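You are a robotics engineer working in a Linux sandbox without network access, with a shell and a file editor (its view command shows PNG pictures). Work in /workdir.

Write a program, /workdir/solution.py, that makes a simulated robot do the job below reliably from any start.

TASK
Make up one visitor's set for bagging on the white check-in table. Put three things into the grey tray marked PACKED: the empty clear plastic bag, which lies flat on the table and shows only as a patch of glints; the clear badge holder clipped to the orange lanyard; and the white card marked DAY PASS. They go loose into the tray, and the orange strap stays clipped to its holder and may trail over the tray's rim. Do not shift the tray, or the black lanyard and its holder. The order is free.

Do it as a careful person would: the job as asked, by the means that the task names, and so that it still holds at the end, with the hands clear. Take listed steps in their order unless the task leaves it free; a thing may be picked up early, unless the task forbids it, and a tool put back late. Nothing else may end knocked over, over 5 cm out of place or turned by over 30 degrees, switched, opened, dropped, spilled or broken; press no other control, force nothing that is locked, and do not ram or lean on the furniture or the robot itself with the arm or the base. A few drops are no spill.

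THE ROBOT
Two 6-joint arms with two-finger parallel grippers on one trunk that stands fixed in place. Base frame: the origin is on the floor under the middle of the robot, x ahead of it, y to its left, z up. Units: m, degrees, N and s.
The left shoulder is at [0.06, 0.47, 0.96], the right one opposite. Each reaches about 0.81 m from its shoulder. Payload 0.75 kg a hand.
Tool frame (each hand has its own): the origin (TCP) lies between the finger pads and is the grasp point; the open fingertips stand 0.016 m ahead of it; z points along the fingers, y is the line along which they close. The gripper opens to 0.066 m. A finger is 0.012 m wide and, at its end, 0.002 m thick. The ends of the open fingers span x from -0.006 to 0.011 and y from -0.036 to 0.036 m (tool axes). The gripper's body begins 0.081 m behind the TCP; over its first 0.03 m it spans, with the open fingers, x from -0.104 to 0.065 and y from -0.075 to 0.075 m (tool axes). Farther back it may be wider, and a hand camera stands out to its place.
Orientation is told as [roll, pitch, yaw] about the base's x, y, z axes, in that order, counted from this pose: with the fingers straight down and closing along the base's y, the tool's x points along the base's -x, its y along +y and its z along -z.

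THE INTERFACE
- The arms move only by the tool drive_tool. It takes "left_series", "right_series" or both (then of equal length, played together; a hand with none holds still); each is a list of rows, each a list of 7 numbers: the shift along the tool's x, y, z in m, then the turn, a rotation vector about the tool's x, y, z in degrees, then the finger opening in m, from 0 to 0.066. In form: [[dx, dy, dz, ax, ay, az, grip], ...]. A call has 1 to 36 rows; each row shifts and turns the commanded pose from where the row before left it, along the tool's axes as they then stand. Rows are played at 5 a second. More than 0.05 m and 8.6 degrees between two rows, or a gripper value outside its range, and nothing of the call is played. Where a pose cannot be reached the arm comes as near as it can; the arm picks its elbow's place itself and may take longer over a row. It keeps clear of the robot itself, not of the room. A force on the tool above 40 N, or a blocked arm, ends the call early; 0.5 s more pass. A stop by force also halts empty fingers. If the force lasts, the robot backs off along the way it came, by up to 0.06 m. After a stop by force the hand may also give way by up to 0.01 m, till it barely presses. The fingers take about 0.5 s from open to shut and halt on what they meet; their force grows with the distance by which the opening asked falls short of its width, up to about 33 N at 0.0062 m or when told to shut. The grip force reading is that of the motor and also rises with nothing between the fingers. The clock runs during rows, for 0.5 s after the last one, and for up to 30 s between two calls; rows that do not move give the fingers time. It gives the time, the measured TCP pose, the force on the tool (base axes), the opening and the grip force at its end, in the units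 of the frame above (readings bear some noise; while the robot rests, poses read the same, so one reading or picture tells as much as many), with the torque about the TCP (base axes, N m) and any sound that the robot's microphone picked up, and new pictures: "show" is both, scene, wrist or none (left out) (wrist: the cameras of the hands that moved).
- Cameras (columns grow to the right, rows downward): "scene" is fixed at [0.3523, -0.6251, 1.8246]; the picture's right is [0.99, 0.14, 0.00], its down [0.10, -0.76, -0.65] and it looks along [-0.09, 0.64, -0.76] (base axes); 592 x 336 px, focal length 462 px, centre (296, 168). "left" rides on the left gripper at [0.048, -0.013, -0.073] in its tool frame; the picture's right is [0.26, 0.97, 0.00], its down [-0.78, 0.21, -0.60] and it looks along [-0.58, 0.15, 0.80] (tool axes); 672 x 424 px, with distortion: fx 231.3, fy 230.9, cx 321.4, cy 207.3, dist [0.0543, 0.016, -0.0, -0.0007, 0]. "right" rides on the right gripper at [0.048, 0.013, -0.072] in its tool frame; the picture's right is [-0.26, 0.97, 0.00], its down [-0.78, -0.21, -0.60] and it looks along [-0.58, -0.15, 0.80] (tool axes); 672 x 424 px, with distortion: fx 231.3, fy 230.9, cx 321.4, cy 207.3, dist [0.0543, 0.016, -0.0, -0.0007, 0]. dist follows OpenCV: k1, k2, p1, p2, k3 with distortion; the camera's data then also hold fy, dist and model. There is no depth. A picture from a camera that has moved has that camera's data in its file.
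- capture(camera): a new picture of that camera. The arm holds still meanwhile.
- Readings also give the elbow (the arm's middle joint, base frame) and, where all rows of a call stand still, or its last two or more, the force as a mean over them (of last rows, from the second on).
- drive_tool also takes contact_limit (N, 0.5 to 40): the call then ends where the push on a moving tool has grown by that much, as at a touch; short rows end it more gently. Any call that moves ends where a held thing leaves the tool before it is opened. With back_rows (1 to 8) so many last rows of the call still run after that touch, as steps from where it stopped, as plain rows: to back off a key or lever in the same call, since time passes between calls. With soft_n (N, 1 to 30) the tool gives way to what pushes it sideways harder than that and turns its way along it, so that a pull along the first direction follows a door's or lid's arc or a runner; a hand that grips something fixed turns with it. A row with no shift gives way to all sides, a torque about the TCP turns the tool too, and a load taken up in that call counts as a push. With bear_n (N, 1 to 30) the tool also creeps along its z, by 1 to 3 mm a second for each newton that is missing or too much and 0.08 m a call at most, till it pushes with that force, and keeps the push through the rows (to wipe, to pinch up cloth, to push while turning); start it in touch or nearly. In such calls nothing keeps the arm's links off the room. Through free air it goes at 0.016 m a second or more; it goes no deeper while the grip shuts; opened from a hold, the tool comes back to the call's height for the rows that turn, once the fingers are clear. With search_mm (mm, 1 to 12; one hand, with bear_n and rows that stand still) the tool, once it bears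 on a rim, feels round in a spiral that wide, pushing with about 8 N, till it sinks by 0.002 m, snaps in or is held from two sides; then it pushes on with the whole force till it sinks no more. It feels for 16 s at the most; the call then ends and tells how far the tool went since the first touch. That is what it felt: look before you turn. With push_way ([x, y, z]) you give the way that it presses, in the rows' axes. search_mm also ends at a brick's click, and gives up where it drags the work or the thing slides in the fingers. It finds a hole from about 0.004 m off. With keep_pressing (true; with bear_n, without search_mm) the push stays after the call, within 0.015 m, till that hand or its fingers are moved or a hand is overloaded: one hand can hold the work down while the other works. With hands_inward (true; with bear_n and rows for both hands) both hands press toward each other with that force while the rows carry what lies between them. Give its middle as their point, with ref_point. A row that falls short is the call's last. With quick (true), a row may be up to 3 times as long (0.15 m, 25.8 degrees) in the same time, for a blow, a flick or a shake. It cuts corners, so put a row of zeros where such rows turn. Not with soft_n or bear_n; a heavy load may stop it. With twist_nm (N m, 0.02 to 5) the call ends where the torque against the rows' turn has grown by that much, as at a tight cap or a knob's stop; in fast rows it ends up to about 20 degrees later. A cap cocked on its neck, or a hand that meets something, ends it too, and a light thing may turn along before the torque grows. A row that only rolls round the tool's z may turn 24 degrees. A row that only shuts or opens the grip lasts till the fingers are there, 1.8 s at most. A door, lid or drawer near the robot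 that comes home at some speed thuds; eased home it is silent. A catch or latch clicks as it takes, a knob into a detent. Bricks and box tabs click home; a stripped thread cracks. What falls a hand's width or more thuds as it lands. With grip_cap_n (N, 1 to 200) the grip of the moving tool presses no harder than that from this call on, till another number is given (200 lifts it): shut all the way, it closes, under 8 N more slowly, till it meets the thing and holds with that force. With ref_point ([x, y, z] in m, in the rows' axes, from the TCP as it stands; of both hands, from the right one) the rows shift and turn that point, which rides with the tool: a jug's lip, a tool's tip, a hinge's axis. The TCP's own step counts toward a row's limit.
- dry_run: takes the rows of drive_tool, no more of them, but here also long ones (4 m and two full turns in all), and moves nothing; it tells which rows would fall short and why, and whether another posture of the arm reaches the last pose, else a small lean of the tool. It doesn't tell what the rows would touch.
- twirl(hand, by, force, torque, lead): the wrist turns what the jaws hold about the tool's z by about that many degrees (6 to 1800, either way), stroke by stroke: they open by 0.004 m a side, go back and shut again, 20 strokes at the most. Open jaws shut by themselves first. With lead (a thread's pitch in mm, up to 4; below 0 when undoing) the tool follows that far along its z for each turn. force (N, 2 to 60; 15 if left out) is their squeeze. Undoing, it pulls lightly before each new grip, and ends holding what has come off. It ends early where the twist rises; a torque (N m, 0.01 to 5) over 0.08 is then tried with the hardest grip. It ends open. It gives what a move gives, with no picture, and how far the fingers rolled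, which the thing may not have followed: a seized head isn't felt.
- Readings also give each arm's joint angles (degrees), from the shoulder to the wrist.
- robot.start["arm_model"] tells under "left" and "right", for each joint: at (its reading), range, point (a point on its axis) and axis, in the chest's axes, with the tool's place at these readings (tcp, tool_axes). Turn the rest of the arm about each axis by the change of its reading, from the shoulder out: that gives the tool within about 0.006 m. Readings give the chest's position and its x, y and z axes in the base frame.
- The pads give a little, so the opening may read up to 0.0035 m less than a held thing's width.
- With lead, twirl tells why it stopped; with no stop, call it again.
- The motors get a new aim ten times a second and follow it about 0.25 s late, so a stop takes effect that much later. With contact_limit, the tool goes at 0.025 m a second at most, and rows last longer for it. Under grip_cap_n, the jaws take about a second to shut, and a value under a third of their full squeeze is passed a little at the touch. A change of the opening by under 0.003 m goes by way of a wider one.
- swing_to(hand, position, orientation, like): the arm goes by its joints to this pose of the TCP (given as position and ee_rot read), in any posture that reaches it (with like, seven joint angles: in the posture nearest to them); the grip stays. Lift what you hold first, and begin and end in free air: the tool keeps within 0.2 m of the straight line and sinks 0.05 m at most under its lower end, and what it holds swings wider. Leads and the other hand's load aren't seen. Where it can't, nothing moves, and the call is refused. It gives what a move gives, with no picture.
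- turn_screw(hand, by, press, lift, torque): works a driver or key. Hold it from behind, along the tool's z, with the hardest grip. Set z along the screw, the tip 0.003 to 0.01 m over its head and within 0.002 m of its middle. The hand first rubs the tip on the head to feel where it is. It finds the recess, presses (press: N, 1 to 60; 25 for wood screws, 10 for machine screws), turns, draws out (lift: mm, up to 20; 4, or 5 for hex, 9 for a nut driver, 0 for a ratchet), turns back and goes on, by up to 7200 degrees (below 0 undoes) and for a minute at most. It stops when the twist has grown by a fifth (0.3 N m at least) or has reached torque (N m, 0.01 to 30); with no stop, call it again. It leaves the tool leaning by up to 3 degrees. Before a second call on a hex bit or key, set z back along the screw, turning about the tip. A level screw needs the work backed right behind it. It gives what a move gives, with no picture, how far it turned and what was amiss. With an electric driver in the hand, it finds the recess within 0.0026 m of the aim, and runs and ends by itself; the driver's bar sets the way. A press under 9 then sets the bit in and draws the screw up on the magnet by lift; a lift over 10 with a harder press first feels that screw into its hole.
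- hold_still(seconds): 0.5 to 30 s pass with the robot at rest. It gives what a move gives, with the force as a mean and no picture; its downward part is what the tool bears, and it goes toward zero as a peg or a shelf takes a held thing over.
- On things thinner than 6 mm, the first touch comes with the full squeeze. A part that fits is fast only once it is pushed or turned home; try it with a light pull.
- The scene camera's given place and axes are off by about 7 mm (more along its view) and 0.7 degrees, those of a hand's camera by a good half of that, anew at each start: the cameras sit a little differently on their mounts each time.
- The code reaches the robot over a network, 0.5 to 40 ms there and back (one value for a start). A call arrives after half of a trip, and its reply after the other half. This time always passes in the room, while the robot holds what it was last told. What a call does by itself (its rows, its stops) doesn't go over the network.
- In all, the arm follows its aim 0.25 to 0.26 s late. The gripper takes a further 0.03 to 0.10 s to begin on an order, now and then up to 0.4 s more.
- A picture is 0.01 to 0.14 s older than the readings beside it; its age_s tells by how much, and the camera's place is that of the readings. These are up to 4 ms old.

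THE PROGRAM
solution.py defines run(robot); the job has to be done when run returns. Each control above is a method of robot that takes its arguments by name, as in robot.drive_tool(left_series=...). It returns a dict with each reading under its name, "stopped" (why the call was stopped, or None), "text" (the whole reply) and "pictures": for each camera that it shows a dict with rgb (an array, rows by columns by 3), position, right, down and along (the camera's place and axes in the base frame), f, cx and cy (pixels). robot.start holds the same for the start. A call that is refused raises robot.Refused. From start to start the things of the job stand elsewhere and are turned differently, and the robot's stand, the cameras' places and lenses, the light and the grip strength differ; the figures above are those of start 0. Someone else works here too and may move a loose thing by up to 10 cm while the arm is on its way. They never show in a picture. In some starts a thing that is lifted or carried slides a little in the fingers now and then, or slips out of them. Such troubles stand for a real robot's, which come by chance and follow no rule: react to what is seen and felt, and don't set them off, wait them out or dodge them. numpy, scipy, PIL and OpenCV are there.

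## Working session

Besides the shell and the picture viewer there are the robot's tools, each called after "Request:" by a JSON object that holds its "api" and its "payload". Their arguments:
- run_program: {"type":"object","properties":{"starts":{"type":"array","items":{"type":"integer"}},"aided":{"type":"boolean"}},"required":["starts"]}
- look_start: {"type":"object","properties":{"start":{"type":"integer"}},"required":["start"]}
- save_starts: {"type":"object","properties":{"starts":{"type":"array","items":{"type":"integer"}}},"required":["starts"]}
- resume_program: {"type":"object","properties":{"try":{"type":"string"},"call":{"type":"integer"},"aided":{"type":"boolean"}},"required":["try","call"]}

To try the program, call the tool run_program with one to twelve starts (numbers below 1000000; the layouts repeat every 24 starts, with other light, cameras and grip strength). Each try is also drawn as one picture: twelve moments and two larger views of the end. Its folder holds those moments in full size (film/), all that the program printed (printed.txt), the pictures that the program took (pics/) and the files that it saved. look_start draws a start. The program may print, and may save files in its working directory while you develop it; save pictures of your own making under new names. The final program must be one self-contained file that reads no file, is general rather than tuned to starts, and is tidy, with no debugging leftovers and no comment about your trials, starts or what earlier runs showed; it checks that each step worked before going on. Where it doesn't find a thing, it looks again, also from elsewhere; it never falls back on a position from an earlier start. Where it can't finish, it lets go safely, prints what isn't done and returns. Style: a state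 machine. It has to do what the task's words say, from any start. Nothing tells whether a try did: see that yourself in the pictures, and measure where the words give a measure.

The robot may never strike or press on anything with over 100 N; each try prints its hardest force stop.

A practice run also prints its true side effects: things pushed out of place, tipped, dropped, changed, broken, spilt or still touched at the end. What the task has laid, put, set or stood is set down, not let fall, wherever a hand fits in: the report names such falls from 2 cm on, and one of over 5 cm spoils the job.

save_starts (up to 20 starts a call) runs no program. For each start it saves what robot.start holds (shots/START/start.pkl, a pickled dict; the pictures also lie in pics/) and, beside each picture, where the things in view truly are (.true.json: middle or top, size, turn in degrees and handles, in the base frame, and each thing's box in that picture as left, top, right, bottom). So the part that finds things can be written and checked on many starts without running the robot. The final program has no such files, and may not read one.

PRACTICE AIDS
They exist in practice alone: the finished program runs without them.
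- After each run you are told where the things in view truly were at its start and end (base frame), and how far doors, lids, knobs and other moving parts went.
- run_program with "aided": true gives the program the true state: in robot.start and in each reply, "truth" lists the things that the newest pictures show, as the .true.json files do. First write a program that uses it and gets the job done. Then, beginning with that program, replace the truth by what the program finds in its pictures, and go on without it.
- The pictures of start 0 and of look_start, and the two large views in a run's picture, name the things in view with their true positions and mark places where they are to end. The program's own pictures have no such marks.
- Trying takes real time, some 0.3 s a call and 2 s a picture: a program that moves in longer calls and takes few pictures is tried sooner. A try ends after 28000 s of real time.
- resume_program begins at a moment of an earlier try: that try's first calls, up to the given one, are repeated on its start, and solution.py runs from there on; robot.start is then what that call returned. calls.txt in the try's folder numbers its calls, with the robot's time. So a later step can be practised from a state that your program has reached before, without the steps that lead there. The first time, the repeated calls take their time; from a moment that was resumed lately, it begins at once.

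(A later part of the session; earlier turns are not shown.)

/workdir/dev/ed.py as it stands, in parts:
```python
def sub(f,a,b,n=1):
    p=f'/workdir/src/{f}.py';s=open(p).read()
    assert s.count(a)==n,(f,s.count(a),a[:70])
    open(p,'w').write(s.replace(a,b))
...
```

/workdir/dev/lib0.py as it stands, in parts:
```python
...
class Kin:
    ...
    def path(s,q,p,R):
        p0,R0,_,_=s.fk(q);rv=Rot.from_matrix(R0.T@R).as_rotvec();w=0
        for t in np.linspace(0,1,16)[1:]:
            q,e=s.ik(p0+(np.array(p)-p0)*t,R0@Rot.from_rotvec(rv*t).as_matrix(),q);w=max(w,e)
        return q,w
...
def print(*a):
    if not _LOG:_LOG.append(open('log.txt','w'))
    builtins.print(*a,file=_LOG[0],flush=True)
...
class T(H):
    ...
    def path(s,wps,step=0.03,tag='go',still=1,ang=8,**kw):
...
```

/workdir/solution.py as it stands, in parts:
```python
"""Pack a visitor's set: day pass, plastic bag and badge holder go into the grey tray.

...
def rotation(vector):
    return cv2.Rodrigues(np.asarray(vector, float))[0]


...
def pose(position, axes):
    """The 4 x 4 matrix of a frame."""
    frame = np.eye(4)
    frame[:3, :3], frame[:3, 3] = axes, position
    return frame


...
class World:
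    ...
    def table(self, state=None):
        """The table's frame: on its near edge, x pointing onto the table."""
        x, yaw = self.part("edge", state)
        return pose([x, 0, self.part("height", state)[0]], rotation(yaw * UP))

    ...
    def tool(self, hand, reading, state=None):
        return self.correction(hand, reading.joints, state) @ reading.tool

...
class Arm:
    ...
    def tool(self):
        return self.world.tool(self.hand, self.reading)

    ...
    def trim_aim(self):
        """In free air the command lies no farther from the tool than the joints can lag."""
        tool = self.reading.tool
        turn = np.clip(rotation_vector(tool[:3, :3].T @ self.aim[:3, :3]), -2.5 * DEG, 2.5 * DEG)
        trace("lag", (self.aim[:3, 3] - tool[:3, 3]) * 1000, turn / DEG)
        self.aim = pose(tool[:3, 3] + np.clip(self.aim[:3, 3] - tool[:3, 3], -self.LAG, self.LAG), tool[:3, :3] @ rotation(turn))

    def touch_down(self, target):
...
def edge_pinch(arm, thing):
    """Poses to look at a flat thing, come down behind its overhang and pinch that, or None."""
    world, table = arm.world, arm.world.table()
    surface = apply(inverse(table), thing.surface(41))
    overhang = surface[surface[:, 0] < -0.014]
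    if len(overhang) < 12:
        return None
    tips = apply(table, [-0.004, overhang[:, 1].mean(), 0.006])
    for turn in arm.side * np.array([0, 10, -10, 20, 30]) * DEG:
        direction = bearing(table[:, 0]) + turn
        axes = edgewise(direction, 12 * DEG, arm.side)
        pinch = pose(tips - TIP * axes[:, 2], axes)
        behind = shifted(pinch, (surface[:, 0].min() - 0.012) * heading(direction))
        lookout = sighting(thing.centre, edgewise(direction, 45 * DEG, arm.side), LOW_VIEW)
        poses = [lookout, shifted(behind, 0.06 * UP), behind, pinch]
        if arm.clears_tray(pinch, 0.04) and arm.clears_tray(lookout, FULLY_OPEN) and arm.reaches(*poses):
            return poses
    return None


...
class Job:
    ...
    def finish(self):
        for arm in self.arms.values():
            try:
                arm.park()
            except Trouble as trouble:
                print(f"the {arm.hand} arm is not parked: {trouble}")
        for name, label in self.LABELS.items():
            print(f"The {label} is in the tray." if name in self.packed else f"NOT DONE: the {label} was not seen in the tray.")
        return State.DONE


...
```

```bash
cd /workdir && cat src/p3.py; cat dev/build.py
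```

```text
# ---------------------------------------------------------------- finding things

WORKSPACE = np.array([0.48, 0.05, TABLE_HEIGHT])

# The least outline score or count of glints that is worth a closer look, and that is acted on.
HINT = {"card": 0.5, "holder": 0.38, "bag": 8}
PROOF = {"card": 0.68, "holder": 0.42, "bag": 15}


def find_edge(world, shot):
    """Place the table's near edge: the longest step from dark to bright in front of the robot."""
    plan = world.plan(shot, WORKSPACE, 0.55, 0.004)
    lines = []
    for yaw, along, across, counts in plan.turned_steps(shot.light, plan.seen, np.arange(-30, 31) * DEG):
        matrix = cv2.getRotationMatrix2D((plan.half, plan.half), yaw / DEG, 1)
        beyond = np.roll(cv2.warpAffine(plan.of(shot.grey), matrix, plan.seen.shape), -4, axis=1)
        votes = np.sum(np.clip((along - np.abs(across)) / 0.4, 0, 1) * counts * beyond, axis=0)
        lines.append((votes.max(), yaw, plan.place(yaw, votes.argmax(), plan.half)))
    _, yaw, point = max(lines, key=lambda line: line[0])
    return world.follow(shot, "edge", [point[0] + point[1] * np.tan(yaw), yaw], 0.012)


def find_tray(world, shot):
    """Place the tray by its dark outline, which its walls widen along the line of sight."""
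    plan = world.plan(shot, WORKSPACE, 0.45, 0.004, TRAY_HEIGHT / 2)
    sight = plan.centre - world.camera(shot)[:3, 3]

    def size_at(yaw):
        return SIZES["tray"] + np.abs(rotation(-yaw * UP) @ sight * TRAY_HEIGHT / sight[2])[:2]

    backdrop = world.inset(plan.points - sight * TRAY_HEIGHT / 2 / sight[2]) > 0.005
    usable = plan.seen & backdrop & (plan.of(shot.orange) < 0.1)
    darkness = np.percentile(shot.grey, 85) / shot.grey
    score, tray = plan.rectangles(darkness, usable, size_at, 0.6, 0.008)[0]
    trace("tray", shot.name, score)
    return score > 0.25 and world.follow(shot, "tray", [*tray.centre[:2], tray.yaw], 0.02)


def best_card(plan, shot, usable, least, contrast=0.05):
    """The card, brighter than what it lies on, as a rectangle; None if no outline is good enough."""
    usable = usable & plan.seen & ~grown(plan.of(shot.orange) > 0.1, 20)
    score, found = plan.rectangles(shot.light, usable, lambda yaw: SIZES["card"], contrast, 0.004)[0]
    trace("card", shot.name, score)
    return found if score > least else None


def best_holder(plan, shot, usable, least):
    """The holder, a little more violet than what it lies on and with the orange strap off one
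    of its ends, as a rectangle; None if no outline is good enough."""
    strap = plan.of(shot.orange) > 0.1
    beside_strap = cv2.distanceTransform(np.uint8(~strap), cv2.DIST_L2, 3) * plan.cell < 0.17
    usable = usable & plan.seen & beside_strap & ~strap
    score, found = plan.rectangles(shot.pale_violet, usable, lambda yaw: SIZES["holder"], 0.04, 0.004)[0]
    ends = apply(found.frame, [[0.048, 0, 0], [-0.048, 0, 0]])
    clipped = np.linalg.norm(plan.points[strap, None] - ends, axis=2) < 0.075
    trace("holder", shot.name, clipped.any(), score)
    return found if clipped.any() and score > least else None


def strap_places(world, shot):
    """Three places along the orange strap, from near to far; none if it doesn't show."""
    rows, columns = np.nonzero(~grown(~shot.orange, 1))
    points = shot.on_level(world.camera(shot), np.column_stack([columns, rows]), world.height)
    points = points[(np.linalg.norm(points - WORKSPACE, axis=1) < 0.55) & (world.inset(points) > -0.03)]
    if len(points) < 30:
        return []
    parts = np.array_split(points[np.argsort(world.inset(points))], 5)
    return [np.median(part, axis=0) for part in parts[::2]]


def glints(world, shot, where, above):
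    """The small bright specks on plain ground, taken to lie that far above the table."""
    grey = blurred(shot.rgb.mean(axis=2), 0.5) + 6
    ground = cv2.medianBlur(np.clip(grey, 1, 255).astype(np.uint8), 11).astype(np.float32)
    grain = 1.5 * np.median(np.abs(grey - ground))
    lines = ground
    for angle in np.arange(0, 180, 15) * DEG:
        dx, dy = np.round(5 * heading(angle)[:2]).astype(int).tolist()
        stroke = cv2.line(np.zeros((11, 11), np.uint8), (5, 5), (5 + dx, 5 + dy), 1)
        lines = np.maximum(lines, cv2.morphologyEx(grey, cv2.MORPH_OPEN, stroke | stroke[::-1, ::-1]))
    specks = (grey - lines > 0.06 * ground + 3 * grain) & (grey >= cv2.dilate(grey, disc(2)))
    specks &= grey - lines > 0.6 * (grey - ground)
    plain = cv2.erode(shot.grey, disc(5)) > 0.8 * ground - 3 * grain
    rows, columns = np.nonzero(specks & plain & where & shot.clear & ~grown(shot.orange, 6))
    return shot.on_level(world.camera(shot), np.column_stack([columns, rows]), world.height + above)


def glint_patch(points, least):
    """The bag as the rectangle around the densest bag-sized patch of glints, or None."""
    cells = np.unique(np.round(points / 0.006), axis=0) * 0.006
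    if len(cells) < least:
        return None
    closeness = np.exp(-np.sum((cells[:, None] - cells) ** 2, axis=2) / 0.05 ** 2)
    patch = cells[[closeness.sum(axis=1).argmax()]]
    for _ in range(4):
        patch = cells[np.linalg.norm(cells - patch.mean(axis=0), axis=1) < 0.095]
    middle, size, turn = cv2.minAreaRect(patch[:, :2].astype(np.float32))
    trace("bag", size, len(patch))
    if len(patch) < least or min(size) < 0.035:
        return None
    return Rectangle(np.r_[(middle + patch.mean(axis=0)[:2]) / 2, points[0, 2]], turn * DEG, size)


def find_on_table(world, shot, name, near, radius, least):
    """A thing's rectangle if it shows on the table within about that radius, else None."""
    outside = ~world.tray_mask(shot)
    if name == "bag":
        points = glints(world, shot, outside, 0.0)
        close = (world.inset(points) > 0.015) & (np.linalg.norm(points - near, axis=1) < radius)
        return glint_patch(points[close], least[name])
    plan = world.plan(shot, near, radius, 0.002)
    usable = (plan.of(outside) > 0.9) & (world.inset(plan.points) > -0.06)
    found = (best_card if name == "card" else best_holder)(plan, shot, usable, least[name])
    if not found or world.inset(found.centre) < -0.012:
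        return None
    return world.thing(name) if world.follow(shot, name, [*found.centre[:2], found.yaw]) else None


def purple_patch(world, shot):
    """The holder at the tray, where it may lie tilted and on the card: the rectangle around a
    pale patch beside the strap that is more purple than card and table, or None."""
    tray = world.thing("tray")
    plan = world.plan(shot, tray.centre, 0.25, 0.002, 0.012)
    outside, strap = tray.distance(plan.points), plan.of(shot.orange) > 0.1
    usable = plan.seen & ~grown(strap, 3)
    table = usable & (outside > 0.06) & (world.inset(plan.points) > 0.02)
    if not table.any():
        return None
    red, purple = plan.of(shot.red), blurred(plan.of(shot.purple), 1.5)
    tinted = (red > 0.67 * np.median(red[table])) & (purple > np.median(purple[table]) + 0.064)
    labels = cv2.connectedComponents(np.uint8(~grown(~(tinted & usable & (outside < 0.05)), 2)))[1]
    patch = labels == max(np.bincount(labels[labels > 0], minlength=1).argmax(), 1)
    trace("holder", shot.name, patch.sum() * plan.cell ** 2 * 1e4)
    if patch.sum() * plan.cell ** 2 < 0.0012 or not np.any(grown(patch, 35) & strap):
        return None
    middle, size, turn = cv2.minAreaRect(plan.points[patch][:, :2].astype(np.float32))
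    return Rectangle(np.r_[middle, world.height], turn * DEG, size)


def find_in_tray(world, shot, name):
    """A thing's rectangle if it shows inside the tray, else None."""
    tray = world.thing("tray")
    if name == "bag":
        points = glints(world, shot, shot.clear, 0.015)
        close = (tray.distance(points) < 0.08) & (world.inset(points) > 0)
        found = glint_patch(points[close], HINT[name])
    elif name == "holder":
        found = purple_patch(world, shot)
    else:
        plan = world.plan(shot, tray.centre, 0.2, 0.002, TRAY_WALL)
        found = best_card(plan, shot, tray.distance(plan.points) < 0.02, 0.6, contrast=0.35)
    return found if found and tray.distance(found.centre) < -0.025 else None
import sys,re
src=''.join(open(f'/workdir/src/p{i}.py').read() for i in range(1,6))
mode=sys.argv[1] if len(sys.argv)>1 else 'dev'
if mode=='final': src=re.sub(r'^ *trace\(.*\n','',src,flags=re.M)
else: src+=open('/workdir/dev/hook.py').read().replace('SNAP',str(mode=='snap'))+'\n'.join(sys.argv[2:])+'\n'
compile(src,'solution.py','exec');open('/workdir/solution.py','w').write(src);print(mode,src.count('\n'),'lines')
```

```bash
cd /workdir && cp -r src dev/src_024 && cat dev/ed.py && python - <<'E'
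import sys;sys.path.insert(0,'dev')
from ed import *
sub('p4','''        self.aim = pose(tool[:3, 3] + np.clip(self.aim[:3, 3] - tool[:3, 3], -self.LAG, self.LAG), tool[:3, :3] @ rotation(turn))
''','''        shift = np.clip(self.aim[:3, 3] - tool[:3, 3], -self.LAG, self.LAG)
        self.aim = pose(tool[:3, 3] + shift, tool[:3, :3] @ rotation(turn))
''')
sub('p5','''            print(f"The {label} is in the tray." if name in self.packed else f"NOT DONE: the {label} was not seen in the tray.")
''','''            if name in self.packed:
                print(f"The {label} is in the tray.")
            else:
                print(f"NOT DONE: the {label} was not seen in the tray.")
''')
sub('p1','day pass, plastic bag and badge holder go into','day pass, badge holder and plastic bag go into')
E
python dev/build.py final && awk 'length>118{print FILENAME": "FNR": "length}' solution.py; python -m pyflakes solution.py 2>&1 | head; grep -n -i "trace\|truth\|open(\|pickle\|start [0-9]\|TODO" solution.py
python - <<'E'
import ast,collections,re
src=open('/workdir/solution.py').read();t=ast.parse(src)
names=collections.Counter(re.findall(r'[A-Za-z_]\w*',src))
for n in ast.walk(t):
    if isinstance(n,(ast.FunctionDef,ast.ClassDef)) and names[n.name]<2: print('unused def',n.name)
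    if isinstance(n,ast.FunctionDef):
        st={x.id for x in ast.walk(n) if isinstance(x,ast.Name) and isinstance(x.ctx,ast.Store)}|{a.arg for a in n.args.args}
        ld={x.id for x in ast.walk(n) if isinstance(x,ast.Name) and isinstance(x.ctx,ast.Load)}
        if st-ld-{'_','self'}: print('unused local',n.name,st-ld-{'_','self'})
st={x.attr for x in ast.walk(t) if isinstance(x,ast.Attribute) and isinstance(x.ctx,ast.Store)}
ld={x.attr for x in ast.walk(t) if isinstance(x,ast.Attribute) and isinstance(x.ctx,ast.Load)}
print('unused attr',st-ld)
print('unused const',[k for k in names if k.isupper() and len(k)>2 and names[k]<2])
E
```

```text
def sub(f,a,b,n=1):
    p=f'/workdir/src/{f}.py';s=open(p).read()
    assert s.count(a)==n,(f,s.count(a),a[:70])
    open(p,'w').write(s.replace(a,b))
def between(f,a,b,new):
    p=f'/workdir/src/{f}.py';s=open(p).read()
    assert s.count(a)==1,(f,s.count(a),a)
    i=s.index(a);j=s.index(b,i+1) if b else len(s)
    open(p,'w').write(s[:i]+new+s[j:])
final 1461 lines
python3.13: No module named pyflakes
unused local edge_pinch {'world'}
unused attr set()
unused const ['MORPH_ELLIPSE', 'INTER_LINEAR', 'BORDER_CONSTANT', 'DIST_L2', 'MORPH_OPEN', 'NOT']
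```

```bash
cd /workdir && python - <<'E'
import sys;sys.path.insert(0,'dev')
from ed import *
sub('p5','''    world, table = arm.world, arm.world.table()
    surface =''','''    table = arm.world.table()
    surface =''')
E
python dev/build.py final && grep -n -B3 -A2 '^# ------' solution.py | head -70; python -c "import solution" && md5sum solution.py
```

```text
final 1461 lines
40-                        [-0.022, 0.0, -0.081], [-0.022, 0.04, -0.081]])
41-
42-
43:# ---------------------------------------------------------------- geometry
44-
45-def rotation(vector):
--
223-    """Points all over the gripper, in the tool frame."""
224-    return np.vstack([BODY_POINTS, on_finger(FINGER_POINTS, 1, width), on_finger(FINGER_POINTS, -1, width)])
225-
226:# ---------------------------------------------------------------- pictures
227-
228-def blurred(image, sigma):
--
349-        return sorted(found, key=lambda item: -item[0])
350-
351-
352:# ---------------------------------------------------------------- the estimate
353-
354-ACROSS = np.arange(-70, 70.1, 0.5)
--
640-
641-
642-
643:# ---------------------------------------------------------------- finding things
644-
645-WORKSPACE = np.array([0.48, 0.05, TABLE_HEIGHT])
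--
789-    return found if found and tray.distance(found.centre) < -0.025 else None
790-
791-
792:# ---------------------------------------------------------------- the robot
793-
794-class Trouble(Exception):
--
1046-            self.travel(pose(place, downward(0)), FULLY_OPEN)
1047-
1048-
1049:# ---------------------------------------------------------------- planning
1050-
1051-def edge_pinch(arm, thing):
--
1169-            yield arm.lifted(down, 0.08), down
1170-
1171-
1172:# ---------------------------------------------------------------- the job
1173-
1174-class State(enum.Enum):
679787cfa846f82e96e5d769ae952589  solution.py
```

```bash
cd /workdir && sed -i "s|^src=''.join(open(f'/workdir/src/p{i}.py').read() for i in range(1,6))|src='\\\\n\\\\n\\\\n'.join(open(f'/workdir/src/p{i}.py').read().strip() for i in range(1,6))+'\\\\n'|" dev/build.py && head -3 dev/build.py && python dev/build.py final && grep -c -P '^\s+$' solution.py; python - <<'E'
import re
s=open('/workdir/solution.py').read()
print(len(re.findall(r'\n\n\n\n',s)), len(re.findall(r'\n\n\n# ----',s)), len(re.findall(r'# ----',s)))
E
python -c "import solution" && md5sum solution.py
```

```text
import sys,re
src='\n\n\n'.join(open(f'/workdir/src/p{i}.py').read().strip() for i in range(1,6))+'\n'
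mode=sys.argv[1] if len(sys.argv)>1 else 'dev'
final 1461 lines
0
0 7 7
fe96abd6a6d94c0ef989861de341ca5d  solution.py
```

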